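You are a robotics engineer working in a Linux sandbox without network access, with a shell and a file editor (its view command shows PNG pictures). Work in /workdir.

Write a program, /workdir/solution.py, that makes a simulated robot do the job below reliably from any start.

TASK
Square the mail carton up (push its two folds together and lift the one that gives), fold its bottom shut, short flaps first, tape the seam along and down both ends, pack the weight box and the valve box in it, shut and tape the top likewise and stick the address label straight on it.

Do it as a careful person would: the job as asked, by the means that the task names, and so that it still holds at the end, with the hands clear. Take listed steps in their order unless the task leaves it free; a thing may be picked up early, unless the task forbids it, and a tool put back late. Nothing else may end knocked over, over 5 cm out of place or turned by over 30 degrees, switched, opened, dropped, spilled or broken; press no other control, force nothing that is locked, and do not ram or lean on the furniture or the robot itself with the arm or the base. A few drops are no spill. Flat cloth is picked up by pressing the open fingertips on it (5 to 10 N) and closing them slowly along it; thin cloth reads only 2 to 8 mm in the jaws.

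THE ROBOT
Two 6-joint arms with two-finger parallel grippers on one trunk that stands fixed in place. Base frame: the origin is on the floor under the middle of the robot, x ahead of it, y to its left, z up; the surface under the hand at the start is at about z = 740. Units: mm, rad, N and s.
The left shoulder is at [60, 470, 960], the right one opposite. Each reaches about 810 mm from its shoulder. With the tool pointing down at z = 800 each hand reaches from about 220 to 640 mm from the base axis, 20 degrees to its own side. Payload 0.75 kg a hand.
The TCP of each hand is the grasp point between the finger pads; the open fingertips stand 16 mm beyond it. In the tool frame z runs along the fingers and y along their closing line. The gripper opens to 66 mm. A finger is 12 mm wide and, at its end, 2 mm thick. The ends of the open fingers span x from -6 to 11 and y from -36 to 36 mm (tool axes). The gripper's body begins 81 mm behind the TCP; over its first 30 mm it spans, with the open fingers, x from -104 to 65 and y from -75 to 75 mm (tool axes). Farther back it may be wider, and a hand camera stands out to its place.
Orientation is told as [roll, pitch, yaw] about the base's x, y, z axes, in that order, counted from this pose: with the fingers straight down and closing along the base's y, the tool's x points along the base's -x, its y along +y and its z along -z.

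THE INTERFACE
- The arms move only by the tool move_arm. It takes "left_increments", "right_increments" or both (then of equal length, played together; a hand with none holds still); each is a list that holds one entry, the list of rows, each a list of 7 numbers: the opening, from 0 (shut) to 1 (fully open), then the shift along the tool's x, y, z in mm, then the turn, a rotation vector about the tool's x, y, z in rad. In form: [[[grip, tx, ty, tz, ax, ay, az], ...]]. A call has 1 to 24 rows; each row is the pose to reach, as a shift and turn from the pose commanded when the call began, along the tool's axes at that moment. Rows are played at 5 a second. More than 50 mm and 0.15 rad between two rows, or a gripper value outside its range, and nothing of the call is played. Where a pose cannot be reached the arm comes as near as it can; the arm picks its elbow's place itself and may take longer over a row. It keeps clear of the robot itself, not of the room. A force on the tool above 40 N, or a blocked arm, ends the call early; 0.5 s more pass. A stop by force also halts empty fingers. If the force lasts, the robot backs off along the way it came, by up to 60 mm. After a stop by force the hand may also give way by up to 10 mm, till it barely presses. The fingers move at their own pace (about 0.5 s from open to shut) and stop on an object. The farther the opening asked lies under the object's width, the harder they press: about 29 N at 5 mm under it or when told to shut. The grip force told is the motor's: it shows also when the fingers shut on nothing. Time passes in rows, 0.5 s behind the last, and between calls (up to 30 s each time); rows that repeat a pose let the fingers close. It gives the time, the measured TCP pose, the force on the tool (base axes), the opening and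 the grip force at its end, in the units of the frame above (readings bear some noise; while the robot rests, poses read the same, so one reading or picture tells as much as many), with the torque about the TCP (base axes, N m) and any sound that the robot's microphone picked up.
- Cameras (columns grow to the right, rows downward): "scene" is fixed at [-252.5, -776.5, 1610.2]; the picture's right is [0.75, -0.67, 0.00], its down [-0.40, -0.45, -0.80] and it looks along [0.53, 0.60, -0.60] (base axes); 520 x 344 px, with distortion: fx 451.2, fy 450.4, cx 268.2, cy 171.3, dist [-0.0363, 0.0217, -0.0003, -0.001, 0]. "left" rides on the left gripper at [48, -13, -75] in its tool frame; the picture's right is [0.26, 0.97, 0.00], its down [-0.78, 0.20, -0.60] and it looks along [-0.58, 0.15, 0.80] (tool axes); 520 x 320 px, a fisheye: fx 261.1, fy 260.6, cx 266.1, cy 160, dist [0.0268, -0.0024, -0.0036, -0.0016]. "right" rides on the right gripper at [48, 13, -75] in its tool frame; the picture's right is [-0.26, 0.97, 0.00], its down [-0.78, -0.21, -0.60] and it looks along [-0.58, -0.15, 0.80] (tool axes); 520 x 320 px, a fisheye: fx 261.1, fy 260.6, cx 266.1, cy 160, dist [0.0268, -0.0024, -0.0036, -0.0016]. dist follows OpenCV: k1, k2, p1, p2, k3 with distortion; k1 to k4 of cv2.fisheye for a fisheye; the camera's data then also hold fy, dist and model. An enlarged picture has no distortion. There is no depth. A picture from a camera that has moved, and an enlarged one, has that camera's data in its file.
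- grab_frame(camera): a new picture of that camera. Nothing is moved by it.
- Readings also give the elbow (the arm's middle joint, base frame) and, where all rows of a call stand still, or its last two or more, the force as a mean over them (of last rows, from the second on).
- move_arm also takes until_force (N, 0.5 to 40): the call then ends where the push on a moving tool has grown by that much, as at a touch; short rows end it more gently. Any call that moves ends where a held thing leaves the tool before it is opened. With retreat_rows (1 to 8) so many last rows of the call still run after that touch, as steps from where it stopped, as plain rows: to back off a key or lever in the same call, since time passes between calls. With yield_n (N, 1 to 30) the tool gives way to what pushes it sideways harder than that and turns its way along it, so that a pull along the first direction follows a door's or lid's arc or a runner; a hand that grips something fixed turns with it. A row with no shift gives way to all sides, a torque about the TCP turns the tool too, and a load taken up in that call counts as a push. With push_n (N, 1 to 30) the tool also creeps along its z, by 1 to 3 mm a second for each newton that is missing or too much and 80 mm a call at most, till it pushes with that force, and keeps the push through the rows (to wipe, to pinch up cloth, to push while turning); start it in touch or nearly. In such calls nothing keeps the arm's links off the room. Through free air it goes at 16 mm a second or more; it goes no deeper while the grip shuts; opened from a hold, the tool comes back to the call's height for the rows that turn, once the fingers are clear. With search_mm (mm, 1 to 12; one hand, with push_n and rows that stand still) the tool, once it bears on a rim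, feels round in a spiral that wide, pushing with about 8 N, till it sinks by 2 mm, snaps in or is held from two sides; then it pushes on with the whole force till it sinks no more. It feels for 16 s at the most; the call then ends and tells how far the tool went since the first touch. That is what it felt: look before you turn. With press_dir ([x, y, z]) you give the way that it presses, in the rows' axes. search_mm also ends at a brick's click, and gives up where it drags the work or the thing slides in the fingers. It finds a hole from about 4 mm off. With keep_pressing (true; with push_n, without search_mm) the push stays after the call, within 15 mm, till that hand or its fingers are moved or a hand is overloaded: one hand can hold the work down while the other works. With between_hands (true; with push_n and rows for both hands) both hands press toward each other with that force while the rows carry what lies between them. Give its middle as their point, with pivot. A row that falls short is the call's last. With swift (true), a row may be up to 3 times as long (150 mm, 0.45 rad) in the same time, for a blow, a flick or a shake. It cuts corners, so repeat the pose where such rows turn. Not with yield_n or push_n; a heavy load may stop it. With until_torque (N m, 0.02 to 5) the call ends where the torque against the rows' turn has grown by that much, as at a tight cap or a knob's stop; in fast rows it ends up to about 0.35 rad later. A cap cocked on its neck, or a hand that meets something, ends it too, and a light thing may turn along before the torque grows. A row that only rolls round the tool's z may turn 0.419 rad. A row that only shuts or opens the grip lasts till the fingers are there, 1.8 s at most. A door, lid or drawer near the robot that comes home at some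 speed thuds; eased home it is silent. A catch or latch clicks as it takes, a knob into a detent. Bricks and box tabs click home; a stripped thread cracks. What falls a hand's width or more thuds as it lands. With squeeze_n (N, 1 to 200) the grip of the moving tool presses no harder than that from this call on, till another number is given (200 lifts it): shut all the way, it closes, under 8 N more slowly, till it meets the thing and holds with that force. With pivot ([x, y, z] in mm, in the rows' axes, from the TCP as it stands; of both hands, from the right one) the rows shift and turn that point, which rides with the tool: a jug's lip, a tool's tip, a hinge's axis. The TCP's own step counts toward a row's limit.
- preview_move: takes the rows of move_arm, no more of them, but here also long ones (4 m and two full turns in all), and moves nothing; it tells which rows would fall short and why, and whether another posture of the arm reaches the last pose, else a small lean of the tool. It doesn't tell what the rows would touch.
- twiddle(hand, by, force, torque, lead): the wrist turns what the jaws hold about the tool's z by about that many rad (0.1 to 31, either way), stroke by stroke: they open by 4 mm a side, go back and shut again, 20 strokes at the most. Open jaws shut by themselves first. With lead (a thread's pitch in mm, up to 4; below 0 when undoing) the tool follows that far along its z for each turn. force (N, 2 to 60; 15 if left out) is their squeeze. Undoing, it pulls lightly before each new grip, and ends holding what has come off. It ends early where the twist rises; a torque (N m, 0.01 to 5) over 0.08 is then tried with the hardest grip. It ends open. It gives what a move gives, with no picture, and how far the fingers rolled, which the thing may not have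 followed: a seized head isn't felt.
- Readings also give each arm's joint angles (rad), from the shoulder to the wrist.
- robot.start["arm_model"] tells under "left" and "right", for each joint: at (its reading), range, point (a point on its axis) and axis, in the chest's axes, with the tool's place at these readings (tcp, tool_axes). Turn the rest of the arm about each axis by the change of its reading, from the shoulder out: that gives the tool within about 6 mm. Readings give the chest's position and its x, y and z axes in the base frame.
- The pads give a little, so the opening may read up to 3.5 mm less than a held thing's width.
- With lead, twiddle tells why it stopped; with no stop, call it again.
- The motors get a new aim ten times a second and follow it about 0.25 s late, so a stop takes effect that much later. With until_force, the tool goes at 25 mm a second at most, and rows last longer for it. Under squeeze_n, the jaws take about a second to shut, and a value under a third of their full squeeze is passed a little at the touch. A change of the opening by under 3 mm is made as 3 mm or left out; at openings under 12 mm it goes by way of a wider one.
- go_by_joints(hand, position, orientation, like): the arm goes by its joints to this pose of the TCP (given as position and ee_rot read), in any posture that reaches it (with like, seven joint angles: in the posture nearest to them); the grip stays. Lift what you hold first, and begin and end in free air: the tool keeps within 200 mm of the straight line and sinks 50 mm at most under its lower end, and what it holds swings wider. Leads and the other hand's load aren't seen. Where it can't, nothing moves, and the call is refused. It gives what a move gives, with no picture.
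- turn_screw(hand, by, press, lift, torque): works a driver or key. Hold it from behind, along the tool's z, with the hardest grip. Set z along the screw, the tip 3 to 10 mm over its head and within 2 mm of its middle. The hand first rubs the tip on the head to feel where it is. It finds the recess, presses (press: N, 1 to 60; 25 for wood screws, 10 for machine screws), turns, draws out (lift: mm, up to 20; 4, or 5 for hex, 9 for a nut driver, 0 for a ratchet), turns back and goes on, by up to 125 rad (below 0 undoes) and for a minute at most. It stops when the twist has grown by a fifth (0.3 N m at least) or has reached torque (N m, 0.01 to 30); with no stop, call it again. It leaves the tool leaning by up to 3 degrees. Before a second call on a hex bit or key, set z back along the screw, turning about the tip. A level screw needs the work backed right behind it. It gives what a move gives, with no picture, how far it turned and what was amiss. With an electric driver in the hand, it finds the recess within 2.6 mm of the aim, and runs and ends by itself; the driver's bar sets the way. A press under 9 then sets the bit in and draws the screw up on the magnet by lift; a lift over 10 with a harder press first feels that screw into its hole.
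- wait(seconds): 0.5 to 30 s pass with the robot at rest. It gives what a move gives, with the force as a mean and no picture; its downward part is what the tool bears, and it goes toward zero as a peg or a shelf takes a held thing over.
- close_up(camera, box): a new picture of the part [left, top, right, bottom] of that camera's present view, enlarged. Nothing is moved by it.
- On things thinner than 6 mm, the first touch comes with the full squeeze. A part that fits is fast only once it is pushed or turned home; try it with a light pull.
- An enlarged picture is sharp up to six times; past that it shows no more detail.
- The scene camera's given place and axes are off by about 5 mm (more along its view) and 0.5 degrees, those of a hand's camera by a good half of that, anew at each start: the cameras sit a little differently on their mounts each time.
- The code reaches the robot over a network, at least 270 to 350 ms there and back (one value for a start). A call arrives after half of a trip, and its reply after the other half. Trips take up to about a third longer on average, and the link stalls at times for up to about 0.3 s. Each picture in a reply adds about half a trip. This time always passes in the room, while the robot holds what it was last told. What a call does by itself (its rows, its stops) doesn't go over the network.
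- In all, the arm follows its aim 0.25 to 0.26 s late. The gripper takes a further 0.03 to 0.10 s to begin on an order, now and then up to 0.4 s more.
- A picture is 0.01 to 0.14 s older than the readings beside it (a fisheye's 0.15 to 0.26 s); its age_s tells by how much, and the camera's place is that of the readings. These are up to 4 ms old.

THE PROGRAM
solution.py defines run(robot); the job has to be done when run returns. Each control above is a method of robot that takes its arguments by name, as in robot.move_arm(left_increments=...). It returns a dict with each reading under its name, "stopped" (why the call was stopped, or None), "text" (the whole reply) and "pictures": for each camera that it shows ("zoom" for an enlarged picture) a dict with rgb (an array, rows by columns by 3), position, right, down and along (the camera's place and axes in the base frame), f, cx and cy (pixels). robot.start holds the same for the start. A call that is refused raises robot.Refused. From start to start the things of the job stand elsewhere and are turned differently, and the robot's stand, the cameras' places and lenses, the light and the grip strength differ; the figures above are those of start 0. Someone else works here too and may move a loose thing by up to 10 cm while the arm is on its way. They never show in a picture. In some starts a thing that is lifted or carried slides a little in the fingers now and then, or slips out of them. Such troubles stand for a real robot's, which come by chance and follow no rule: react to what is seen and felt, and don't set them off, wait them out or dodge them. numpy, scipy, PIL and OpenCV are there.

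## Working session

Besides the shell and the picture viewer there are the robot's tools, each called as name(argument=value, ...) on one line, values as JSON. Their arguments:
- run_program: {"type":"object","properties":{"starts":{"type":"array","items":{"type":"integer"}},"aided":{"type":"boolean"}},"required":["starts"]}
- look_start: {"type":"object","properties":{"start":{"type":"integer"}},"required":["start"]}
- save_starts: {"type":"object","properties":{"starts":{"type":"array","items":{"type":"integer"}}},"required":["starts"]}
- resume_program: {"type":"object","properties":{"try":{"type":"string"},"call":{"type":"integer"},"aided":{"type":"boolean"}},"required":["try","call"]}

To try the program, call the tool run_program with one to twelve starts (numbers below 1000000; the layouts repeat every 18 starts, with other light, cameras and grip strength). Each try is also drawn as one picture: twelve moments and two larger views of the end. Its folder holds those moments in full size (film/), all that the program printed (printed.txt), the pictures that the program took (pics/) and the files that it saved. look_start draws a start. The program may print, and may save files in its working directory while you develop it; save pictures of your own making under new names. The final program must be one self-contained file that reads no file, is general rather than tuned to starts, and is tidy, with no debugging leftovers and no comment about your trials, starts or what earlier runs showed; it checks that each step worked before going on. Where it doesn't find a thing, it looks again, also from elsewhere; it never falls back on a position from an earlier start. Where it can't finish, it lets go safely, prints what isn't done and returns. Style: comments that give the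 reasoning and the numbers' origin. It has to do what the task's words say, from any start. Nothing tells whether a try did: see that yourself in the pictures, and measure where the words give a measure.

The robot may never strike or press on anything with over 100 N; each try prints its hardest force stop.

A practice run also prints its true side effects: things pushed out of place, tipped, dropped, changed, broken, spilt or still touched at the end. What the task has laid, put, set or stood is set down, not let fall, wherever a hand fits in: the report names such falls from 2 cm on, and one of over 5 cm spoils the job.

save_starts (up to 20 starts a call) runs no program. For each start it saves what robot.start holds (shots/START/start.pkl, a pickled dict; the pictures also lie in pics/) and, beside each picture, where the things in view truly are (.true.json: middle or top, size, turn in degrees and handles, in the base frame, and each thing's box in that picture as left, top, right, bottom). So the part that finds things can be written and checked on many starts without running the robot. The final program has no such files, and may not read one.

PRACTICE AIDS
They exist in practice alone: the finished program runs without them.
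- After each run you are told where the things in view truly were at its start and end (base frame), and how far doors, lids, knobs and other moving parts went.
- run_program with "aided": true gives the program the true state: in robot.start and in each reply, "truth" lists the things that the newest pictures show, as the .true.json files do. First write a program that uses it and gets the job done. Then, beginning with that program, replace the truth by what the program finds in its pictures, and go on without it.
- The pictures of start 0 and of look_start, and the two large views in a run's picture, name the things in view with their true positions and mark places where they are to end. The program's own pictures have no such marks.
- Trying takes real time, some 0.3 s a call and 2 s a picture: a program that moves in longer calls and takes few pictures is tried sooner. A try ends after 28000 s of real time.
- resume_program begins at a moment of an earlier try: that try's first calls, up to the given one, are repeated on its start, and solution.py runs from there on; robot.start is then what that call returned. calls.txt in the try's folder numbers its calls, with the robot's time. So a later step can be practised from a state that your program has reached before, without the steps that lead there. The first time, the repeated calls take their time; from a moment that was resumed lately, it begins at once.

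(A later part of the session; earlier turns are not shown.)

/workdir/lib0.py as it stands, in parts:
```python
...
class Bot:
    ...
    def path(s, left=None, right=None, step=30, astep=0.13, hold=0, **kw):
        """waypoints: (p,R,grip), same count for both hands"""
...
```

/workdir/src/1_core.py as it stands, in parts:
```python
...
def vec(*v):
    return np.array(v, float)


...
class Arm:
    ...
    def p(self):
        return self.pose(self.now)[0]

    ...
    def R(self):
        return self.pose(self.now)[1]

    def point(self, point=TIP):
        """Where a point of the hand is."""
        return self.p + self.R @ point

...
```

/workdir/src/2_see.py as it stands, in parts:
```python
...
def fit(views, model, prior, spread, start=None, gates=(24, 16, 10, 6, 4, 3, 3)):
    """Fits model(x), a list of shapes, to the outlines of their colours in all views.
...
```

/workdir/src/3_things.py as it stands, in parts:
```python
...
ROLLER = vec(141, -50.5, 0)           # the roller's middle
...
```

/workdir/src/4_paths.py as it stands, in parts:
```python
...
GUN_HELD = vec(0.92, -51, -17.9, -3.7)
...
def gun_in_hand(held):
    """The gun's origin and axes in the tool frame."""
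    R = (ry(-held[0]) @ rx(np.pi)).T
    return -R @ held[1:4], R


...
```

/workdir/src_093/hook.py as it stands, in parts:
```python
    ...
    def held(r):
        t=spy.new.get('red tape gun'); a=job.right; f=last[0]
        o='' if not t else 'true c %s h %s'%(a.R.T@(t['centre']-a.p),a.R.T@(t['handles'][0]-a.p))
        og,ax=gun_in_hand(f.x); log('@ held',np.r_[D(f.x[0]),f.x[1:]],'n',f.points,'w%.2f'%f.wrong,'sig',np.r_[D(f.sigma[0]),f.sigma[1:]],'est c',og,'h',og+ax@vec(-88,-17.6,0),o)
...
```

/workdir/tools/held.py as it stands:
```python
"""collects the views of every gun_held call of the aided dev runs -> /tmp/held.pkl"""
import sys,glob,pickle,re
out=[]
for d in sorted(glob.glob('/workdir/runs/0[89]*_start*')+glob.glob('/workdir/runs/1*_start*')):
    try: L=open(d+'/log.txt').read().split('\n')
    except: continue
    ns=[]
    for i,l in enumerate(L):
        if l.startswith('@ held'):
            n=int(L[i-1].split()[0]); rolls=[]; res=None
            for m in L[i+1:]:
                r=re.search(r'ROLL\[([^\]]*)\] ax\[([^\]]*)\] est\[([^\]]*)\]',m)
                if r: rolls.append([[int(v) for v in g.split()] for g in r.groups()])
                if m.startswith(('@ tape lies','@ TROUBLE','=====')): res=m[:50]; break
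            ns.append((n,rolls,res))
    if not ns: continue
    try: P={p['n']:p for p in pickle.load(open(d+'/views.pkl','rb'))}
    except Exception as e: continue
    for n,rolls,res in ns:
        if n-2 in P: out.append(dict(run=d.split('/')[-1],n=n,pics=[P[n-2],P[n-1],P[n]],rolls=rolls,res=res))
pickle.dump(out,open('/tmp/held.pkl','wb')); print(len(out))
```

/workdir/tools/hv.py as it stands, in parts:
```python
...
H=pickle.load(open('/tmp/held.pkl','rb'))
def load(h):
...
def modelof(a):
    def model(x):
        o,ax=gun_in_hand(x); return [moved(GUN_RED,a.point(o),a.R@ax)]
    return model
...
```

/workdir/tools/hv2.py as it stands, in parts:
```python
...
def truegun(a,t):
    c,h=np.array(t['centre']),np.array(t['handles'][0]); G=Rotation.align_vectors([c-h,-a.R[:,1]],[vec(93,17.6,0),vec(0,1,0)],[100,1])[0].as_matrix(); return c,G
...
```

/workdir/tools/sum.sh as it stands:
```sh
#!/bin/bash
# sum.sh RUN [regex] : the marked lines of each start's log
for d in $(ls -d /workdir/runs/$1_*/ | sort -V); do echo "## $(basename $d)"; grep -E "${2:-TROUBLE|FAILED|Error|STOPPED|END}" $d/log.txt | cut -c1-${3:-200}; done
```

```bash
cd /workdir && bash tools/sum.sh 098 'TROUBLE|STOPPED' 260
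```

```text
## 098_start117
## 098_start120
@ TROUBLE the valve box has moved ['clear_boxes:133', 'carry:111', 'take_box:66', 'close_in:49', 'glance:-46'] 
## 098_start122
## 098_start123
586 1319 lift_gun:403/follow:32 r[371 -598 823] e[0 0 0] F[3 -1 0] g0.0 STOPPED stopped in row 9 (right hand): the held thing left the tool; the commanded pose is now the | K[421 -199 792] y27 t90 bb90 bt90 ft89 lb90 lt90 lw89 rt93
@ TROUBLE an arm was stopped on its way ['seal:527', 'take_gun:435', 'lift_gun:403', 'follow:32', 'move:-1322', 'play:-1367', 'go_on:-1353'] 
## 098_start124
@ TROUBLE the weight box has moved ['clear_boxes:133', 'carry:111', 'take_box:66', 'close_in:49', 'glance:-46'] 
## 098_start125
@ TROUBLE the carton did not slide along ['lay_out:260', 'check:-1609'] 
@ TROUBLE the tape gun is not to be seen in the hand ['seal:528', 'tape:502', 'aim_gun:487', 'gun_held:482', 'check:-1609'] 
## 098_start126
## 098_start127
@ TROUBLE the tape gun is not to be seen in the hand ['seal:528', 'tape:502', 'aim_gun:487', 'gun_held:482', 'check:-1609'] 
@ TROUBLE the tape gun is not to be seen in the hand ['seal:528', 'tape:502', 'aim_gun:487', 'gun_held:482', 'check:-1609'] 
@ TROUBLE the tape gun is not to be seen in the hand ['seal:528', 'tape:502', 'aim_gun:487', 'gun_held:482', 'check:-1609'] 
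@ TROUBLE the tape gun is not to be seen in the hand ['seal:528', 'tape:502', 'aim_gun:487', 'gun_held:482', 'check:-1609'] 
@ TROUBLE the tape gun is not to be seen in the hand ['seal:528', 'tape:502', 'aim_gun:487', 'gun_held:482', 'check:-1609'] 
## 098_start128
@ TROUBLE the weight box has moved ['clear_boxes:133', 'carry:111', 'take_box:66', 'close_in:49', 'glance:-46'] 
## 098_start130
@ TROUBLE something moved during the survey ['survey:-148', 'calibrate:-143', 'check:-1609'] 
@ TROUBLE something moved during the survey ['survey:-148', 'calibrate:-143', 'check:-1609'] 
## 098_start132
@ TROUBLE the tape gun is not to be seen in the hand ['seal:528', 'tape:502', 'aim_gun:487', 'gun_held:482', 'check:-1609'] 
## 098_start136
```

```bash
cd /workdir && cat src/2_see.py
```

```text
# ---------------------------------------------------------------------------- the vision

class Stand:
    """The scene camera's mount; `cal` holds its turn and shift."""
    SPREAD = np.r_[[0.009] * 3, [6] * 3]

    def __init__(self):
        self.cal = np.zeros(6)

    def place(self, view):
        return view.origin + self.cal[3:], turn(self.cal[:3]) @ view.axes


class View:
    """A picture, sorted into the colours of the things, and the camera that took it."""

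    def __init__(self, picture, mount):
        self.mount = mount
        self.origin = np.array(picture['position'])
        self.axes = np.column_stack([picture[k] for k in ('right', 'down', 'along')])
        if isinstance(mount, Arm):
            p, R = mount.told
            self.q, self.origin, self.axes = mount.now, R.T @ (self.origin - p), R.T @ self.axes
        self.focal = vec(picture['f'], picture.get('fy', picture['f']))
        self.middle = vec(picture['cx'], picture['cy'])
        self.fisheye = picture.get('model') == 'fisheye'
        k = np.r_[picture.get('dist', []), np.zeros(5)]
        self.dist = k[:4] if self.fisheye else k[:2]       # the other terms are under 0.3 px
        # Log colour ratios hardly change with the light. The cast is taken out by the teal table,
        # whose ratios are green/red 0.32 and blue/green -0.025.
        r, g, b = np.log(cv2.GaussianBlur(np.float32(picture['rgb']), (0, 0), 0.7) + 2).transpose(2, 0, 1)
        gr, bg = g - r, b - g
        teal = (gr > 0.19) & (np.abs(bg) < 0.17) & (g > 4.2)
        if teal.sum() > 1500:
            gr = gr - np.clip(np.median(gr[teal]) - 0.32, -0.04, 0.08)
            bg = bg - np.median(bg[teal]) - 0.025
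        level = np.median(g[teal]) if teal.any() else 5.0
        self.hue = np.dstack([gr, bg, 0.1 * g])
        lit = g > 3.3
        white = (np.abs(gr) < 0.13) & (np.abs(bg + 0.01) < 0.1) & (g > min(level + 0.08, 5.48))
        white |= np.min([r, g, b], 0) > 5.5       # where all three colours are clipped, there is no cast
        # Overexposed yellow has as much blue as card has, but no more red than green.
        yellow = (bg < -0.5) | (g > 5.3) & (bg < np.minimum(2.3 * gr - 0.27, -0.18))
        # Glare turns red to pink, which has nearly as much blue as green; card has far less.
        red = (gr < -0.5) & (bg > -0.3) | (gr < -0.22) & (bg > 0.35 * gr)
        self.mask = {'table': lit & (gr > 0.19) & (np.abs(bg + 0.025) < 0.15),
                     'card': lit & (gr < 0.08) & (gr > -0.55) & (bg < -0.17) & ~yellow,
                     'yellow': lit & (gr < 0.15) & (gr > -0.35) & yellow,
                     'blue': lit & (gr > 0.2) & (bg > 0.24),
                     'red': lit & red,
                     'white': filled(cv2.morphologyEx(np.uint8(white), cv2.MORPH_CLOSE, np.ones((3, 3))))}
        self.dark = (np.abs(gr) < 0.19) & (np.abs(bg) < 0.17) & (g < level - 0.3) | ~lit
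        self.outlines = {}

    def place(self):
        return self.mount.place(self)

    def stretch(self, r):
        return 1 + sum(k * r ** (2 * i + 2) for i, k in enumerate(self.dist))

    def pixels(self, points):
        """Where points of the base frame show, and whether they are inside the picture."""
        origin, axes = self.place()
        d = (points - origin) @ axes
        off = np.hypot(d[:, 0], d[:, 1]) + 1e-9
        angle = np.minimum(np.arctan2(off, d[:, 2]), 1.3)
        r = angle if self.fisheye else np.tan(np.minimum(angle, 0.9))
        uv = self.middle + self.focal * d[:, :2] * (r * self.stretch(r) / off)[:, None]
        size = vec(*self.hue.shape[1::-1])
        return uv, (angle < 1.15) & ((uv > 1) & (uv < size - 2)).all(1)

    def rays(self, uv):
        """Unit rays of pixels, in the camera's axes."""
        xy = (uv - self.middle) / self.focal
        r = seen = np.linalg.norm(xy, axis=1) + 1e-9
        for _ in range(6):
            r = seen / self.stretch(r)
        angle = r if self.fisheye else np.arctan(r)
        return np.column_stack([xy * (np.sin(angle) / seen)[:, None], np.cos(angle)])

    def sample(self, layer, points):
        """A layer of the picture, such as a mask, where the points show; 0 outside the picture."""
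        uv, inside = self.pixels(points)
        u, v = np.where(inside[:, None], uv + 0.5, 0).astype(int).T
        return inside * layer[v, u]

    def outline(self, colour):
        """Rays along a colour's border and their outward directions.

        Only borders against what lies behind the thing count, so an arm in front adds no edge.
        """
        if colour not in self.outlines:
            mask = self.mask[colour]
            behind = {'white': ~mask, 'red': ~mask & ~self.dark}.get(colour, self.mask['table'])
            v, u = np.nonzero(mask & (cv2.erode(np.uint8(mask), np.ones((3, 3))) == 0))
            soft = cv2.GaussianBlur(np.float32(mask), (0, 0), 1.5)
            normal = unit(np.column_stack([-g[v, u] for g in np.gradient(soft)[::-1]]) + 1e-9)[::3]
            uv = np.column_stack([u, v])[::3]
            steps = np.arange(-3, 4.6, 0.5)
            line = (uv[:, None] + steps[:, None] * normal[:, None]).transpose(2, 0, 1)[::-1]
            good = (map_coordinates(np.uint8(mask), line[:, :, :3], order=0).all(1)
                    & map_coordinates(np.uint8(behind), line[:, :, -2:], order=0).all(1))
            uv, normal = uv[good], normal[good]
            hue = np.dstack([map_coordinates(self.hue[..., c], line[:, good], order=1) for c in range(3)])
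            hue = hue - hue[:, :1]
            share = np.einsum('nsc,nc->ns', hue, hue[:, -1]) / ((hue[:, -1] ** 2).sum(1)[:, None] + 1e-9)
            # The edge lies where the colour is half way over, to a fraction of a pixel.
            uv = uv + normal * (steps[-1] + 0.25 - 0.5 * np.clip(2 * share - 0.5, 0, 1).sum(1))[:, None]
            along = self.rays(uv + normal[:, ::-1] * (-1, 1)) - self.rays(uv)
            self.outlines[colour] = self.rays(uv), unit(np.cross(along, self.rays(uv)))
        return self.outlines[colour]


def filled(mask):
    outer = cv2.findContours(mask, cv2.RETR_EXTERNAL, cv2.CHAIN_APPROX_SIMPLE)[0]
    return cv2.drawContours(np.zeros_like(mask), outer, -1, 1, -1) > 0


# A shape is a union of blocks: arrays of their middles, axes and half sizes.
Shape = namedtuple('Shape', 'middle axes half colour')
CORNERS = np.array([(x, y, z) for x in (-1, 1) for y in (-1, 1) for z in (-1, 1)], float)
EDGE_MIDDLES = np.array([np.roll((0, a, b), k) for k in range(3) for a in (-1, 1) for b in (-1, 1)], float)


def shape(blocks, p, R, colour=None):
    """Blocks given as (middle, axes, half sizes) in a thing's own frame, put at its pose."""
    middle, axes, half = (np.array(part, float) for part in zip(*blocks))
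    return moved(Shape(middle, axes, half, colour), p, R)


def joined(*bodies):
    return Shape(*(np.concatenate([body[k] for body in bodies]) for k in range(3)), bodies[0].colour)


def moved(body, p, R):
    return body._replace(middle=p + body.middle @ R.T, axes=R @ body.axes)


def corners(body):
    return body.middle[:, None] + np.einsum('nij,nkj->nki', body.axes, CORNERS * body.half[:, None])


def bounds(body):
    """The middle of a shape and half of its greatest extent."""
    points = corners(body).reshape(-1, 3)
    return (points.min(0) + points.max(0)) / 2, np.ptp(points, axis=0).max() / 2


def cloud(body):
    """Points on the faces of a shape's blocks, 20 mm apart at most."""
    points = []
    for middle, axes, half in zip(*body[:3]):
        grid = np.stack(np.meshgrid(*[np.linspace(-1, 1, 2 + int(h / 10)) for h in half]), -1).reshape(-1, 3)
        points.append(middle + (grid[np.abs(grid).max(1) == 1] * half) @ axes.T)
    return np.vstack(points)


def distance(points, body):
    """From the nearest of the points to the shape; negative inside it."""
    d = np.abs((points - body.middle[:, None]) @ body.axes) - body.half[:, None]
    return (np.linalg.norm(np.maximum(d, 0), axis=2) + np.minimum(d.max(2), 0)).min()


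def edge_planes(body, eye, block, point, along):
    """Rays from the eye to points on the blocks' edges, and the planes through eye and edge."""
    ray = body.middle[block] + np.einsum('nij,nj->ni', body.axes[block], point * body.half[block]) - eye
    return unit(ray), unit(np.cross(ray, np.einsum('nij,nj->ni', body.axes[block], along)))


def silhouette(body, eye):
    """Points every 6 mm on those edges that bound the shape as seen from the eye."""
    local = np.einsum('nji,nj->ni', body.axes, eye - body.middle)
    facing = (local[:, None] * EDGE_MIDDLES > body.half[:, None]).sum(2)
    block, edge = np.nonzero(facing == 1)
    along = 1 - np.abs(EDGE_MIDDLES[edge])
    count = 1 + ((along * body.half[block]).sum(1) / 3).astype(int)
    t = np.concatenate([(2 * np.arange(n) + 1) / n - 1 for n in count])
    block, edge, along = (np.repeat(a, count, 0) for a in (block, edge, along))
    point = EDGE_MIDDLES[edge] + t[:, None] * along
    ray, normal = edge_planes(body, eye, block, point, along)
    outward = np.sign(np.einsum('ni,ni->n', normal, eye - body.middle[block]))[:, None]
    # A ray 2.5 mm beside a true outline point misses every block.
    beside = ray + normal * outward * 2.5 / np.linalg.norm(local, axis=1).mean()
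    slope = 1 / (np.einsum('bji,nj->nbi', body.axes, beside) + 1e-12)
    near, reach = -local * slope, body.half * np.abs(slope)
    free = ((near - reach).max(2) > (near + reach).min(2)).all(1)
    return block[free], point[free], (along * outward)[free]


Fit = namedtuple('Fit', 'x sigma points wrong')
PIXEL = 260       # errors are counted in pixels of a hand camera


def fit(views, model, prior, spread, start=None, gates=(24, 16, 10, 6, 4, 3, 3)):
    """Fits model(x), a list of shapes, to the outlines of their colours in all views.

    Each outline point is paired with the nearest silhouette point that faces the same way, within
    a gate that narrows. Gives x, its standard errors, the number of points that agree and the
    share of the shapes through which the table shows, which is near 0 if the fit is right.
    """
    x = np.array(prior if start is None else start, float)
    for gate in gates:
        pairs = []
        for (n, body), view in product(enumerate(model(x)), views):
            rays, normals = view.outline(body.colour)
            eye, axes = view.place()
            edges = silhouette(body, eye)
            if len(rays) and len(edges[0]):
                ray, normal = (a @ axes for a in edge_planes(body, eye, *edges))
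                scale = PIXEL if view.fisheye else 2 * PIXEL      # the scene camera is farther off
                far, k = cKDTree(np.hstack([ray * scale, normal * gate])).query(
                    np.hstack([rays * scale, normals * gate]))
                near = (far < gate + 3) & (np.einsum('ni,ni->n', normal[k], normals) > 0.8)
                if near.any():
                    pairs.append((n, view, rays[near] * scale, [e[k[near]] for e in edges]))

        def errors(x):
            bodies, places = model(x), {view: view.place() for view in views}
            return np.concatenate([[]] + [
                np.einsum('ni,ni->n', edge_planes(bodies[n], places[view][0], *edges)[1] @ places[view][1], rays)
                for n, view, rays, edges in pairs])

        error = errors(x)
        slopes = np.column_stack([(errors(x + d) - error) * 1e3 for d in np.diag(spread) / 1e3])
        # The points of one outline share their errors, so an outline counts for 40 of them at most.
        trust = np.concatenate([[]] + [np.full(len(pair[2]), 40 / (40 + len(pair[2]))) for pair in pairs])
        change = np.zeros(len(x))
        for _ in range(4):
            weight = trust / (1 + ((error + slopes @ change) * 3 / gate) ** 2) * min(1, 6 / gate) ** 2
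            normal_matrix = slopes.T @ (slopes * weight[:, None]) + np.eye(len(x))
            change = -np.linalg.solve(normal_matrix, slopes.T @ (weight * error) + (x - prior) / spread)
        x = x + change * spread
    table = own = 0.1
    for body, view in product(model(x), views):
        inner = (body.middle[:, None] + 0.75 * (corners(body) - body.middle[:, None])).reshape(-1, 3)
        table += view.sample(view.mask['table'], inner).sum()
        own += view.sample(view.mask[body.colour], inner).sum()
    return Fit(x, np.sqrt(np.diag(np.linalg.inv(normal_matrix))) * spread,
               int((np.abs(error + slopes @ change) < 1.5).sum()), table / (table + own))


CELL = 4          # mm a cell in plans of the table, which cover all that the arms reach
PLAN = np.dstack(np.meshgrid(np.arange(120, 860, CELL), np.arange(-900, 800, CELL), indexing='ij'))


def votes(views, colour, z):
    """For each cell of the plan, in how many views its point at height z has the colour."""
    points = np.column_stack([PLAN.reshape(-1, 2), np.full(PLAN.size // 2, z)])
    return sum(np.float32(v.sample(v.mask[colour], points)) for v in views).reshape(PLAN.shape[:2])


def footprint(body, origin, size):
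    """The cells that a shape covers, in a plan whose first cell lies at the origin."""
    plan = np.zeros(size, np.uint8)
    for block in corners(body):
        cv2.fillConvexPoly(plan, cv2.convexHull(np.int32((block[:, 1::-1] - origin[::-1]) / CELL + 0.5)), 1)
    return filled(plan)


def search(views, model, yaws, zone):
    """Rough x, y and yaw of a thing: where, in the zone, its footprint best covers its colour."""
    body = model(vec(0, 0, 0))
    z = bounds(body)[0][2]
    own, table = votes(views, body.colour, z), votes(views, 'table', z)
    evidence = (own - table) / (own + table + 0.5)
    n = int(np.linalg.norm(corners(body)[..., :2], axis=2).max() / CELL) + 6
    best = []
    for yaw in yaws:
        inside = footprint(model(vec(0, 0, yaw)), vec(-n, -n) * CELL, (2 * n + 1,) * 2)
        ring = (cv2.dilate(np.uint8(inside), np.ones((9, 9))) > 0) & ~inside
        score = cv2.filter2D(evidence, -1, np.float32(inside / inside.sum() - 0.4 * ring / ring.sum()),
                             borderType=cv2.BORDER_CONSTANT)
        score[~zone] = -9
        best.append((score.max(), *PLAN.reshape(-1, 2)[score.argmax()], yaw))
    return vec(*max(best)[1:])


def find(views, model, guesses, spread, wider=0):
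    """The fit that most points agree with, from each guess and from a search round the first."""
    x = guesses[0]
    turns = np.arange(-7, 8) if len(x) > 3 else np.arange(-14, 15)      # a small thing may have spun
    moved_to = search(views, lambda p: model(np.r_[p, x[3:]]), x[2] + 0.11 * turns, around(x, 160 + wider))
    fits = [fit(views, lambda x: [model(x)], guess, spread) for guess in [*guesses, np.r_[moved_to, x[3:]]]]
    return max(fits, key=merit)


def merit(found):
    return found.points * (1 - found.wrong) ** 4


def sure(found):
    return found.points > 40 and found.wrong < 0.12 and found.sigma[:2].max() < 2.5 and found.sigma[2] < 0.025


def around(p, radius):
    return np.linalg.norm(PLAN - p[:2], axis=2) < radius


def depth(mask):
    """For each cell of the plan, how far inside the mask it lies; negative outside it."""
    inside, outside = (cv2.distanceTransform(np.uint8(m), cv2.DIST_L2, 5) for m in (mask, ~mask))
    return (inside - outside) * CELL


def on_plan(plan, points):
    cells = np.clip((points[:, :2] - PLAN[0, 0]) / CELL + 0.5, 0, vec(*plan.shape) - 1).astype(int)
    return plan[cells[:, 0], cells[:, 1]]
```

```bash
cd /workdir && sed -n 365,560p src/7_job.py
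```

```text
        self.mark(*SIDE)
        self.follow(path, 'fold', step=7)
        self.arrived(14, f'the {what} flaps did not fold')
        self.trail = {}

    def fold_short(self, end):
        path = folding_short(self.bring(end + ' short'))
        self.fold(path, 'short')
        self.wait(12)             # after this long they spring back no less
        self.follow(path, 'back', 'off', step=12)
        self.place('carton', np.r_[self.x['carton'][:4], 1.6, self.x['carton'][5:]])

    def spread(self):
        path = spreading(self.bring('top short'), 45 + 5 * self.tries)
        self.fold(path, 'long')
        self.wait(4)
        self.follow(path, 'off', step=12)
        self.place('carton', np.r_[self.x['carton'][:5], -0.45, -0.45])
        check(self.look('carton', *SIDE)[5:].max() < -0.25, 'the long flaps did not stay open')

    # ------------------------------------------------------------------------ the tape

    def gun_skew(self, x):
        """The least turn of the hand against the gun at x that keeps the wrist off the end of its range."""
        return best((0, 0.08, -0.08, 0.16, -0.16), lambda skew, floor: self.judge([gun_lifting(x, skew)], None, floor),
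                    lambda skew: 40 * abs(skew), ample=10)[0]

    def lift_gun(self, plan, points):
        """Lifts the gun by the first legs of the path plan(x), gripping lightly while it pivots; gives that path."""
        path = self.close_in('tape gun', plan, 'right')
        if self.home is None:
            self.home = self.x['tape gun']
        self.follow(path, 'near', 'grip', step=6)
        self.arrived(9, 'a finger landed on the tape gun', 'right')
        self.move({'right': self.right.aim._replace(grip=0)}, hold=6, squeeze_n=SQUEEZE)
        self.holds_gun()
        del self.things['tape gun']
        self.loads['right'] = Load('tape gun', points, self.right.aim)
        self.follow(path, 'lift', step=8, twist=0.06)
        self.move({'right': self.right.aim}, hold=4, squeeze_n=200)
        self.holds_gun()
        self.trail = {}
        return path

    def turn_gun(self):
        """Lays a gun that has fallen awkwardly so that it can be taken again."""
        plan, obstacles = partial(gun_turning, self.x['tape gun'], self.gun_side), self.obstacles('tape gun')
        hanging = cloud(shape([((0, 0, 150), EYE, (30, 80, 140))], ZERO, EYE))
        goals = [vec(*p) for p in product(range(340, 500, 40), range(-720, -420, 40), (-0.4, 0, 0.4))
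                 if self.lies_free(gun(p, GUN_BULK), 'tape gun') > 15]

        def room(option, floor):
            path = plan(*option)
            value = self.judge([path], obstacles, floor)
            return min(value, self.judge([only(path, 'carry')], obstacles, floor, hanging)) if value > floor else value

        option, free = best(product(goals, (260, 130, 0, -130), (0, np.pi), (0, 0.35, -0.35)), room,
                            lambda o: np.linalg.norm(o[0] - self.home) / 50 - o[1] / 100 + 9 * abs(o[3]), ample=12)
        check(free > -6, 'there is no way to take the tape gun')
        path = self.lift_gun(lambda x: gun_turning(x, self.gun_side, *option), hanging)
        self.x['tape gun'] = option[0]
        self.follow(path, 'carry', 'down', step=8, twist=0.06)
        self.leave_gun(option[0], path['off'])

    def take_gun(self):
        x = self.look('tape gun', 'right')
        if self.gun_side < 0 or self.judge([gun_lifting(x, self.gun_skew(x))], None) <= -6:
            self.turn_gun()
            x = self.look('tape gun', 'right')
            check(self.gun_side > 0, 'the tape gun lies on its wrong side')
        self.lift_gun(partial(gun_lifting, skew=self.gun_skew(x)), cloud(moved(GUN_BULK, *gun_in_hand(GUN_HELD))))

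    def holds_gun(self):
        check(17 < self.right.gap < 30, 'the tape gun is not in the hand')

    def lay_gun(self, x):
        """Its nose meets the table first, and it pivots back in the jaws as the hand comes upright."""
        x = x + (0, 0, self.gun_skew(x))
        path = gun_lifting(x)
        down, end = {'down': {'right': path['lift']['right'][::-1]}}, path['grip']['right'][0]
        self.approach(down)
        self.follow(down, 'down', step=8, twist=0.06)
        with suppress(Trouble):       # if it has sunk in the jaws, it lies on the table before the hand is down
            self.move({'right': end._replace(p=end.p + 3 * UP, grip=0)}, step=5, squeeze_n=SQUEEZE)
        self.leave_gun(x, path['above'])

    def leave_gun(self, x, leg):
        self.let_go('right')
        self.gun_side = 1
        self.place('tape gun', x)
        self.move({'right': self.right.aim._replace(grip=0.9)}, hold=3)
        self.move(leg, step=15)

    def gun_place(self, room_beside):
        """The place nearest to the gun's own that leaves room; room_beside(shape, floor) tells how much."""
        def room(x, floor):
            bulk = gun(x, GUN_BULK)
            value = self.lies_free(bulk, 'tape gun') - 6
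            if value > floor:
                value = min(value, self.judge([gun_lifting(x, self.gun_skew(x))], self.obstacles('tape gun'), floor))
            return min(value, room_beside(bulk, floor)) if value > floor else value

        places = [self.home + (x, y, 0) for x, y in product(range(-100, 61, 20), range(-240, 21, 20))]
        return best(places, room, lambda x: np.linalg.norm(x - self.home) / 25)[0]

    def room_for(self, paths, points):
        """How much room a shape leaves for the paths and for points of the carton."""
        return lambda bulk, floor: min(distance(points, bulk) - 6, self.judge(paths, bulk, floor))

    def gun_held(self):
        """How the gun sits in the jaws, from the red of its handle and hub."""
        def model(x):
            origin, axes = gun_in_hand(x)
            return [moved(GUN_RED, self.right.point(origin), self.right.R @ axes)]

        views = [self.view(name) for name in SIDE] + [self.close_up(model(GUN_HELD)[0].middle[1], 130)]
        found = fit(views, model, GUN_HELD, vec(0.03, 8, 1, 3))
        check(found.points > 40 and found.wrong < 0.2, 'the tape gun is not to be seen in the hand')
        return found.x

    def aim_gun(self, plan):
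        """The path plan(held, tipped) for the gun as it now sits, tipped as far as the arm reaches."""
        held = self.gun_held()
        origin, axes = gun_in_hand(held)
        self.right.tip = origin + axes @ ROLLER
        paths = {tipped: plan(held, tipped) for tipped in (0.9, 0.95, 1.0, 1.05)}
        return paths[best(paths, lambda tipped, floor: self.judge([only(paths[tipped], 'over', 'press')], None, floor),
                          lambda tipped: -20 * tipped, ample=5)[0]]

    def tape(self):
        # Tape takes within 13 mm of the seam. Under its press the roller gives way by some 7 mm
        # towards the robot; further passes go to either side, in case it was off by more.
        x, aside = self.x['carton'], 7 + (0, 6, -7, 11, 0)[self.passes[self.height]]
        carton = Place((*Place(x, 0).at(aside, 0, 0)[:2], x[2]), self.height)
        plan, along = partial(taping, carton), carton.R[:, 1]
        self.approach(plan(), 'right')
        self.settle('right')
        path = self.aim_gun(plan)
        self.follow(path, 'near')
        self.settle('right')
        self.follow(path, 'up', 'land', step=5)
        check(self.right.gap < 23.8, 'the roller has caught on the edge')      # the jaws read 22 mm unless pried
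        self.follow(path, 'start', step=5)
        self.follow(path, 'pin', step=12)
        self.follow(path, 'along', 'over', 'press', step=5)
        # The hand now passes its aim by 2.5 mm, and by a third of what the wall lies farther off than it
        # seemed. The press would then be too light, so most of that is made up for.
        more = np.clip(2 * ((self.right.aim.p - self.right.p) @ along - 2.5), 0, 7)
        self.move({'right': [aim._replace(p=aim.p - more * along) for aim in path['down']['right']]}, step=5)
        self.follow(path, 'cut', step=8)
        self.passes[self.height] += 1
        self.follow(path, 'off')

    def seal(self, end):
        """Folds the long flaps, which the left hand then holds shut, and tapes the seam."""
        carton = self.bring(end + ' seal')
        path = folding_long(carton, min(90, np.degrees(self.x['carton'][5:].min())) - 3)
        self.fold(path, 'long')
        self.follow(path, 'apart', 'span', 'off', step=8)
        self.place('carton', np.r_[self.x['carton'][:4], (np.pi / 2,) * 3])
        try:
            self.look('carton', 'right', stay=('left',))
            self.take_gun()
            self.tape()
        except Trouble:           # the flaps will spring half open behind the hand that leaves them
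            self.place('carton', np.r_[self.x['carton'][:5], 0.8, 0.8])
            raise
        later = self.work('top seal', self.x['carton']) if end == 'bottom' else []
        self.lay_gun(self.gun_place(self.room_for(later[:1], cloud(self.things['carton']))))
        check(self.tape_lies(), 'the tape did not take all along')

    def gun_at_home(self, within, turned):
        off = self.look('tape gun', 'right') - self.home
        return np.linalg.norm(off[:2]) < within and abs(off[2]) < turned

    def return_gun(self):
        if not self.gun_at_home(25, 0.25):
            bulk, x = gun(self.home, GUN_BULK), self.look('carton', *SIDE)
            laying, others = gun_lifting(self.home, self.gun_skew(self.home)), self.obstacles('carton', 'tape gun')

            def room(goal, floor):
                body = solid(self.model('carton')(np.r_[goal, x[3:]]), goal[2])
                value = min(AMPLE, distance(cloud(bulk), body) - 10)
                for path, obstacles in ((laying, body), (turning(x, goal, (1, 1)), others)):
                    value = min(value, self.judge([path], obstacles, floor)) if value > floor else value
                return value

            if room(x[:3], 0) < 5:
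                goal = best(STATIONS, room)[0]
                self.handle(lambda x: turning(x, goal, (1, 1)), goal, UPRIGHT)
                self.rest('left')
            self.take_gun()
            self.lay_gun(self.home)
            check(self.gun_at_home(40, 0.4), 'the tape gun is out of place')

    # ------------------------------------------------------------------------ the label
```

```bash
cd /workdir && python3 tools/held.py && python3 tools/hv.py 098_start127 0
```

```text
284
Fit(x=array([  0.9, -51. , -16.7,  -1.3]), sigma=array([0. , 0.4, 0.1, 0.3]), points=193, wrong=np.float64(0.4616368286445013))
47 Fit(x=array([  0.9, -49.7, -18. ,  -2.3]), sigma=array([0. , 0.7, 1. , 1.4]), points=16, wrong=np.float64(0.01612903225806452))
309 Fit(x=array([  0.9, -54.2, -16.7,  -1.8]), sigma=array([0. , 0.5, 0.1, 0.5]), points=93, wrong=np.float64(0.023809523809523815))
112 Fit(x=array([  0.9, -54.5, -17.8,  -0.5]), sigma=array([0. , 1.5, 1. , 0.7]), points=66, wrong=np.float64(0.5849514563106796))
```

View /tmp/m.png

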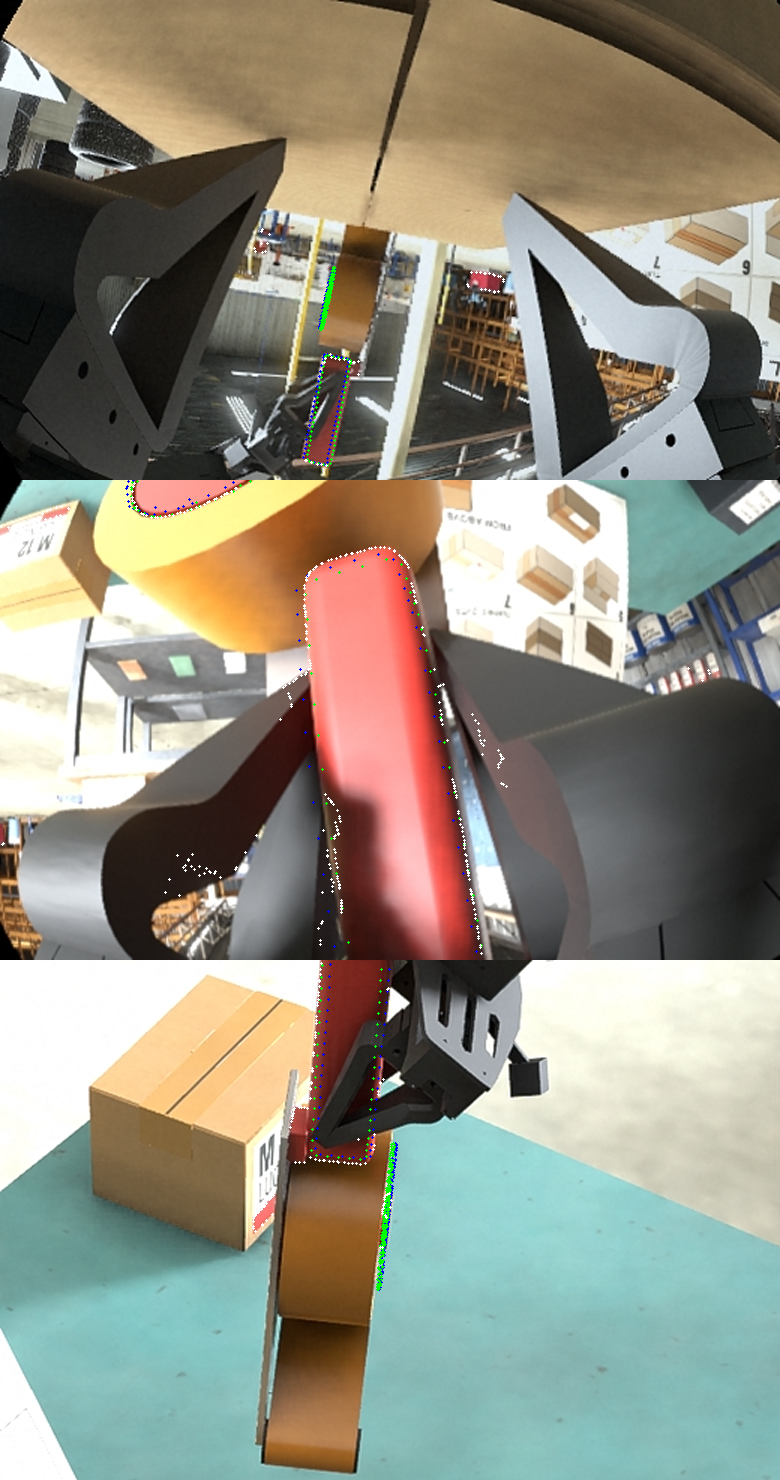

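```bash
cd /workdir && cat tools/hv2.py | head -30; cat > tools/hv5.py <<'E'
import sys; sys.path.insert(0,'/workdir/tools')
from hv2 import *
from multiprocessing import Pool
def err(h,a,t,x):
    c,G=truegun(a,t); o,ax=gun_in_hand(x); d=c+G@ROLLER-a.point(o+ax@ROLLER)
    return (a.R@ax).T@d
def one(i):
    h=H[i]; a,views,t=load(h); m=modelof(a); F=fit(views,m,GUN_HELD,vec(0.03,8,1,3))
    return i,h['run'],h['res'],(err(h,a,t,F.x) if t else np.zeros(3)*np.nan),F.points,F.wrong,F.x,F.sigma
with Pool(4) as p: out=p.map(one,[i for i,h in enumerate(H) if h['run'][:3]>='086'])
pickle.dump(out,open('/tmp/hv5.pkl','wb'))
np.set_printoptions(precision=2)
print(len(out))
for key,name in ((lambda o:o[4],'fewest points'),(lambda o:-o[5],'wrong'),(lambda o:-o[7][3],'sigma'),(lambda o:-np.nan_to_num(np.linalg.norm(o[3])),'err')):
    print(name)
    for o in sorted(out,key=key)[:10]: print(' ',o[0],o[1],o[3],o[4],round(o[5],2),o[6],o[7],(o[2] or '')[:40])
E
nproc; time python3 tools/hv5.py
```

```text
import sys; sys.path.insert(0,'/workdir/tools')
from hv import *
def truegun(a,t):
    c,h=np.array(t['centre']),np.array(t['handles'][0]); G=Rotation.align_vectors([c-h,-a.R[:,1]],[vec(93,17.6,0),vec(0,1,0)],[100,1])[0].as_matrix(); return c,G
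if __name__=='__main__':
  seen=set(); rows=[]
  for h in H:
    s=h['run'].split('start')[1]
    if s in seen: continue
    a,views,t=load(h)
    if not t: continue
    seen.add(s); c,G=truegun(a,t); ang=np.arange(0,6.28,.2)
    def ring(r): return c+np.array([(36+r*np.cos(k),10.5+r*np.sin(k),25) for k in ang])@G.T
    v=views[2]; o=[np.median(v.sample(v.hue[...,k],ring(r))) for r in (27,45) for k in range(3)]
    rows.append((o[0],s,o))
  for _,s,o in sorted(rows)[::-1][:25]+sorted(rows)[:3]: print(s,' '.join('%.2f'%k for k in o))
  print(len(rows))
2
182
fewest points
  268 098_start126 [-2.4  -0.2  -2.39] 85 0.01 [  0.93 -51.65 -17.33  -4.91] [0.01 0.52 0.16 0.59] @ tape lies True
  234 097_start109 [  0.39   1.45 -10.16] 87 0.0 [  0.93 -52.7  -16.2    2.02] [0.01 0.45 0.12 0.44] @ tape lies True
  139 088_start61 [-0.96  0.15 -4.19] 96 0.0 [  0.9  -50.94 -16.99  -2.48] [0.01 0.43 0.17 0.41] @ tape lies True
  177 089_start76 [-1.38 -3.11  0.41] 96 0.0 [  0.95 -51.21 -17.61  -1.73] [0.01 0.52 0.15 0.48] @ tape lies True
  277 098_start130 [-0.13  0.25 -1.04] 98 0.0 [  0.94 -49.67 -17.19  -3.34] [0.01 0.44 0.12 0.49] @ tape lies True
  269 098_start126 [-2.29 -0.25 -4.44] 103 0.0 [  0.93 -50.4  -17.34  -2.48] [0.01 0.45 0.15 0.5 ] @ tape lies True
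  191 089_start85 [-2.52  1.89 -1.32] 110 0.0 [  0.9  -51.28 -17.94  -1.82] [0.01 0.42 0.19 0.44] @ TROUBLE an arm was stopped on its way 
  173 089_start76 [-2.28 -4.2   1.72] 113 0.0 [  0.95 -51.21 -17.56  -1.21] [0.01 0.51 0.14 0.39] @ tape lies False
  197 090_start103 [-1.24  0.08 -2.57] 113 0.0 [  0.92 -52.94 -16.97  -4.71] [0.01 0.4  0.15 0.38] @ tape lies True
  161 088_start85 [-2.47  2.49  1.8 ] 115 0.0 [  0.89 -53.41 -18.17  -2.32] [0.01 0.45 0.18 0.42] @ tape lies True
wrong
  274 098_start127 [-1.12  2.22 -9.21] 196 0.49 [  0.89 -54.49 -16.59  -2.31] [0.01 0.38 0.11 0.38] @ TROUBLE the tape gun is not to be seen
  270 098_start127 [-1.42  0.78 -7.33] 193 0.46 [  0.9  -50.99 -16.75  -1.26] [0.01 0.39 0.11 0.32] @ TROUBLE the tape gun is not to be seen
  273 098_start127 [-0.41  2.17 -9.25] 193 0.45 [  0.92 -52.65 -16.53   3.27] [0.01 0.45 0.11 0.34] @ TROUBLE the tape gun is not to be seen
  272 098_start127 [-1.61  0.91 -8.07] 199 0.44 [  0.9  -51.33 -16.92  -1.25] [0.01 0.4  0.11 0.38] @ TROUBLE the tape gun is not to be seen
  271 098_start127 [-1.05  1.87 -7.65] 175 0.41 [  0.9  -50.95 -16.85  -0.37] [0.01 0.42 0.11 0.34] @ TROUBLE the tape gun is not to be seen
  193 089_start85 [ 55.86 -17.89  14.59] 124 0.38 [  0.94 -52.26 -18.79   7.51] [0.01 1.96 0.15 0.45] @ TROUBLE the tape gun is not to be seen
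  279 098_start132 [-1.86 -2.4  -8.47] 156 0.31 [  0.89 -53.72 -16.38  -2.24] [0.01 0.41 0.11 0.33] @ TROUBLE the tape gun is not to be seen
  265 098_start125 [-2.49 -1.   -2.16] 146 0.26 [  0.88 -53.51 -16.42  -6.84] [0.01 0.41 0.13 0.41] @ TROUBLE the tape gun is not to be seen
  129 087_start60 [-1.7  -2.39 -9.21] 141 0.23 [  0.9  -51.71 -16.83  -1.55] [0.01 0.46 0.15 0.33] @ tape lies True
  280 098_start132 [-2.41 -2.   -6.12] 140 0.04 [  0.9  -52.62 -16.65  -1.48] [0.01 0.45 0.15 0.36] @ tape lies True
sigma
  237 097_start110 [-3.02 -0.75  7.85] 150 0.0 [  0.93 -53.98 -15.45  -4.45] [0.01 0.59 0.09 0.64] @ tape lies False
  236 097_start110 [-2.1  -0.63  8.47] 160 0.0 [  0.93 -52.74 -15.79  -4.64] [0.01 0.58 0.09 0.6 ] @ tape lies True
  268 098_start126 [-2.4  -0.2  -2.39] 85 0.01 [  0.93 -51.65 -17.33  -4.91] [0.01 0.52 0.16 0.59] @ tape lies True
  238 097_start110 [-2.34 -2.08  8.11] 170 0.0 [  0.92 -53.65 -15.91  -5.57] [0.01 0.54 0.08 0.58] @ tape lies True
  144 088_start66 [-0.72 -3.24 -0.54] 139 0.0 [  0.93 -51.57 -17.09  -5.11] [0.01 0.56 0.17 0.53] @ tape lies True
  269 098_start126 [-2.29 -0.25 -4.44] 103 0.0 [  0.93 -50.4  -17.34  -2.48] [0.01 0.45 0.15 0.5 ] @ tape lies True
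  131 087_start63 [-0.89 -3.49  7.74] 251 0.0 [  0.97 -52.26 -15.31  -5.17] [0.01 0.53 0.09 0.5 ] @ tape lies True
  253 097_start119 [-2.01 -1.95 -6.13] 243 0.0 [  0.95 -50.04 -17.25  -0.73] [0.01 0.45 0.13 0.49] @ tape lies True
  277 098_start130 [-0.13  0.25 -1.04] 98 0.0 [  0.94 -49.67 -17.19  -3.34] [0.01 0.44 0.12 0.49] @ tape lies True
  251 097_start118 [-2.95 -2.03 -0.18] 227 0.0 [  0.92 -51.21 -17.37  -1.25] [0.01 0.41 0.14 0.48] @ tape lies True
err
  193 089_start85 [ 55.86 -17.89  14.59] 124 0.38 [  0.94 -52.26 -18.79   7.51] [0.01 1.96 0.15 0.45] @ TROUBLE the tape gun is not to be seen
  157 088_start72 [ -4.23  -4.7  -12.19] 120 0.01 [  0.88 -59.17 -16.02  -5.97] [0.01 0.52 0.14 0.44] @ tape lies True
  209 090_start78 [ -2.59  -6.96 -10.89] 259 0.0 [  0.91 -62.22 -17.21  -0.26] [0.01 0.65 0.11 0.46] @ tape lies True
  182 089_start78 [ -1.6   -2.76 -12.21] 264 0.0 [  0.9  -53.41 -15.96  -0.77] [0.01 0.52 0.11 0.38] @ tape lies True
  181 089_start78 [ -2.58  -3.28 -11.3 ] 257 0.0 [  0.91 -52.41 -16.51  -0.66] [0.01 0.48 0.11 0.38] @ tape lies True
  208 090_start78 [-3.15 -6.75 -7.4 ] 260 0.0 [  0.91 -53.07 -17.31  -3.21] [0.01 0.47 0.11 0.33] @ TROUBLE an arm was stopped on its way 
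  234 097_start109 [  0.39   1.45 -10.16] 87 0.0 [  0.93 -52.7  -16.2    2.02] [0.01 0.45 0.12 0.44] @ tape lies True
  207 090_start78 [-3.31 -5.07 -7.86] 239 0.0 [  0.89 -53.57 -17.01  -3.36] [0.01 0.51 0.12 0.45] @ tape lies True
  218 094_start87 [-4.69  0.36  8.63] 148 0.01 [  0.96 -54.32 -15.93  -4.45] [0.01 0.52 0.14 0.41] @ tape lies False
  132 087_start63 [-3.41 -3.27  8.61] 201 0.0 [  0.97 -50.79 -16.34  -2.92] [0.01 0.47 0.13 0.4 ] @ tape lies False
real	0m7.946s
user	0m14.046s
sys	0m0.752s
```

```bash
cd /workdir && cat src/3_things.py; python3 - <<'E'
import pickle
H=pickle.load(open('/tmp/held.pkl','rb'))
print([(i,h['res']) for i,h in enumerate(H) if h['run']=='089_start85'])
E
python3 tools/hv.py 089_start85 2
```

```text
# ---------------------------------------------------------------------------- the things
# All sizes are measured on the things. A pose x begins with x, y and yaw on the table.

EYE = np.eye(3)
CARD = 3.5                    # thickness of the card
WIDE, LONG = 85, 120          # half the carton between its creases, across and along the seam
DEEP = {'long': 51, 'short': 47}      # from its middle to the creases of the flaps
FLAP = 86
FACE = DEEP['long'] + CARD / 2        # from its middle to a shut face
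END = LONG + CARD                     # ... to the outside of an end wall
RIM = DEEP['long'] + FLAP             # ... and to the edge of an open flap
BOTTOM_UP, UPRIGHT = TABLE + RIM - 1, TABLE + FACE     # heights of its middle


def carton_blocks(shear, upper=(0, 0, 0), lower=(0, 0, 0)):
    """The carton with z along its tube and y along the seam; shear 0 is square, -pi/2 flat.

    upper and lower give how far the short flaps, the long flap at +x and that at -x are folded in.
    """
    across = vec(np.cos(shear), np.sin(shear), 0)
    blocks = []
    for s in (1, -1):
        walls = (('long', s * WIDE * across, rz((1 - s) * np.pi / 2), LONG - 0.4, 1 + (s < 0)),
                 ('short', vec(0, s * LONG, 0), rz(shear + s * np.pi / 2), WIDE - 2.4, 0))
        for kind, inner, R, half, k in walls:         # R's x is the wall's outward normal
            middle = inner + R[:, 0] * CARD / 2
            blocks.append((middle, R, (CARD / 2, half + 1, DEEP[kind])))
            for end, folds in ((1, upper), (-1, lower)):
                F = R @ ry(-end * folds[k])
                blocks.append((middle + end * (DEEP[kind] * UP + FLAP / 2 * F[:, 2]), F,
                               (CARD / 2, half - 1, FLAP / 2)))
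    return blocks


def lying_middle(x):
    """Middle and axes of the carton as it lies on its front wall, bottom towards the robot.

    x holds the pose of the front wall and the angle by which the carton is open.
    """
    R = rz(x[2]) @ ry(-np.pi / 2)
    return vec(x[0], x[1], TABLE) + R @ vec(CARD + WIDE * np.sin(x[3]), -WIDE * np.cos(x[3]), 0), R


def lying(x):
    return shape(carton_blocks(x[3] - np.pi / 2), *lying_middle(x), 'card')


def flat(x):
    return lying((*x[:3], 0.035))        # the folds keep it 2 degrees open


def standing(x, height):
    """The carton on end; x goes on with its shear and the folds of its upper flaps."""
    lower = (np.pi / 2,) * 3 if height == UPRIGHT else (0, 0, 0)
    return shape(carton_blocks(x[3], x[4:7], lower), vec(x[0], x[1], height), rz(x[2]), 'card')


def solid(body, yaw):
    """One block round the whole shape."""
    points = corners(body).reshape(-1, 3) @ rz(yaw)
    low, high = points.min(0), points.max(0)
    return shape([((low + high) / 2, EYE, (high - low) / 2)], ZERO, rz(yaw))


BOXES = {'weight box': ('blue', vec(120, 55, 36)), 'valve box': ('yellow', vec(110, 52, 40))}


def box(name, x, base=TABLE, less=0):
    colour, size = BOXES[name]
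    return shape([((size - less)[2] / 2 * UP, EYE, (size - less) / 2)], vec(x[0], x[1], base), rz(x[2]), colour)


def box_seen(name, x, base=TABLE):
    return box(name, x, base, vec(0.7, 0.7, 3.3))      # its colour ends short of its edges


LABEL_Z = TABLE + 75          # height of the label on its feeder
LABEL_HALF = vec(57, 38, 0.3)


def label(x, z=LABEL_Z):
    """The label, whose white blooms by 1 mm; its x points from the free end into the feeder."""
    return shape([(ZERO, EYE, LABEL_HALF + (1, 1, 0))], vec(x[0], x[1], z - 1), rz(x[2]), 'white')


PINCH = 15        # mm of the label's free end that the jaws take; the feeder's lip begins at 21


def pinching(skew):
    """Axes of a hand that pinches the label, in the label's frame."""
    return rz(skew) @ rx(-np.pi / 2) @ ry(np.pi / 2)


def label_held(x):
    """The label in the tool frame, by the hand's skew, its shift along and across, and two droops."""
    R, p, blocks = EYE, ZERO, []
    for droop in (0, *x[3:]):
        R = R @ ry(droop)
        blocks.append((p + 19 * R[:, 0], R, (19.5, 39, 0.3)))
        p = p + 38 * R[:, 0]
    axes = pinching(x[0]).T
    return shape(blocks, TIP - axes @ vec(PINCH + x[1], x[2], 0), axes, 'white')


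def feeder(x):
    """The feeder and the label's free end, which is rigid and must not be pressed on."""
    return shape([((26, 0, -37.5), EYE, (59, 60, 37.5)), (ZERO, EYE, LABEL_HALF + 4 * UP)],
                 vec(x[0], x[1], LABEL_Z), rz(x[2]))


# The tape gun's frame: x towards its nose, z along the roller's axis, up as it lies.
GUN_Z = TABLE + 29
ROLLER = vec(141, -50.5, 0)           # the roller's middle
ROLLER_R = 12
HANDLE = ((-88, -17, 0), EYE, (62.5, 10, 13.5))
HUB = [((36, 10.5, 25), rz(a), (36, 7.2, 0.5)) for a in np.arange(8) * np.pi / 8]      # a disc
GUN_RED = shape([HANDLE] + HUB, ZERO, EYE, 'red')
GUN_BULK = shape([HANDLE, ((120, -38, 0), EYE, (33, 25, 29))]
                 + [((37, 10, 0), rz(a), (53, 22, 29)) for a in np.arange(4) * np.pi / 4], ZERO, EYE)


def gun(x, part=GUN_RED, side=1):
    """On its wrong side, -1, it is its own mirror image."""
    return moved(part, vec(x[0], x[1], GUN_Z), rz(x[2]) * (1, side, 1))


PLATFORM = shape([((0, 0, 805), EYE, (181, 700, 34))], ZERO, EYE)      # the robot's own, with its margin


@lru_cache(None)
def hand(name, grip):
    """A gripper in its tool frame: rail, housing, camera, wrist and the tapering fingers."""
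    jaw, lens = 33 * grip, -13 * SIDE[name]
    spans = [((-25, -75, -111), (25, 75, -81)), ((-104, -22, -135), (-25, 22, -85)),
             ((25, lens - 9, -100), (62, lens + 9, -66)), ((-32, -32, -230), (32, 32, -111))]
    for tip, root, half, thick in ((16, 0, 7, 5), (0, -15, 9, 10), (-15, -32, 12, 17), (-32, -50, 15, 24),
                                   (-50, -81, 20, 38)):
        spans += [((-half, jaw, root), (half, jaw + thick, tip)), ((-half, -jaw - thick, root), (half, -jaw, tip))]
    body = shape([(np.add(a, b) / 2, EYE, np.subtract(b, a) / 2) for a, b in spans], ZERO, EYE)
    return body, cloud(body)


[(191, "@ TROUBLE an arm was stopped on its way ['seal:470"), (192, '@ tape lies True'), (193, '@ TROUBLE the tape gun is not to be seen in the ha'), (194, '@ tape lies True')]
Fit(x=array([  0.9, -52.3, -18.8,   7.5]), sigma=array([0. , 2. , 0.2, 0.4]), points=124, wrong=np.float64(0.37538940809968846))
101 Fit(x=array([  0.9, -62.3, -17.9,  10.6]), sigma=array([0. , 5.1, 1. , 0.5]), points=25, wrong=np.float64(0.023809523809523815))
204 Fit(x=array([  0.9, -49.6, -18.1,  -3.7]), sigma=array([0. , 4.3, 0.2, 2.9]), points=17, wrong=np.float64(0.8846153846153846))
189 Fit(x=array([  0.9, -50.5, -18. ,   6.5]), sigma=array([0. , 2.5, 1. , 0.5]), points=99, wrong=np.float64(0.19613259668508284))
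```

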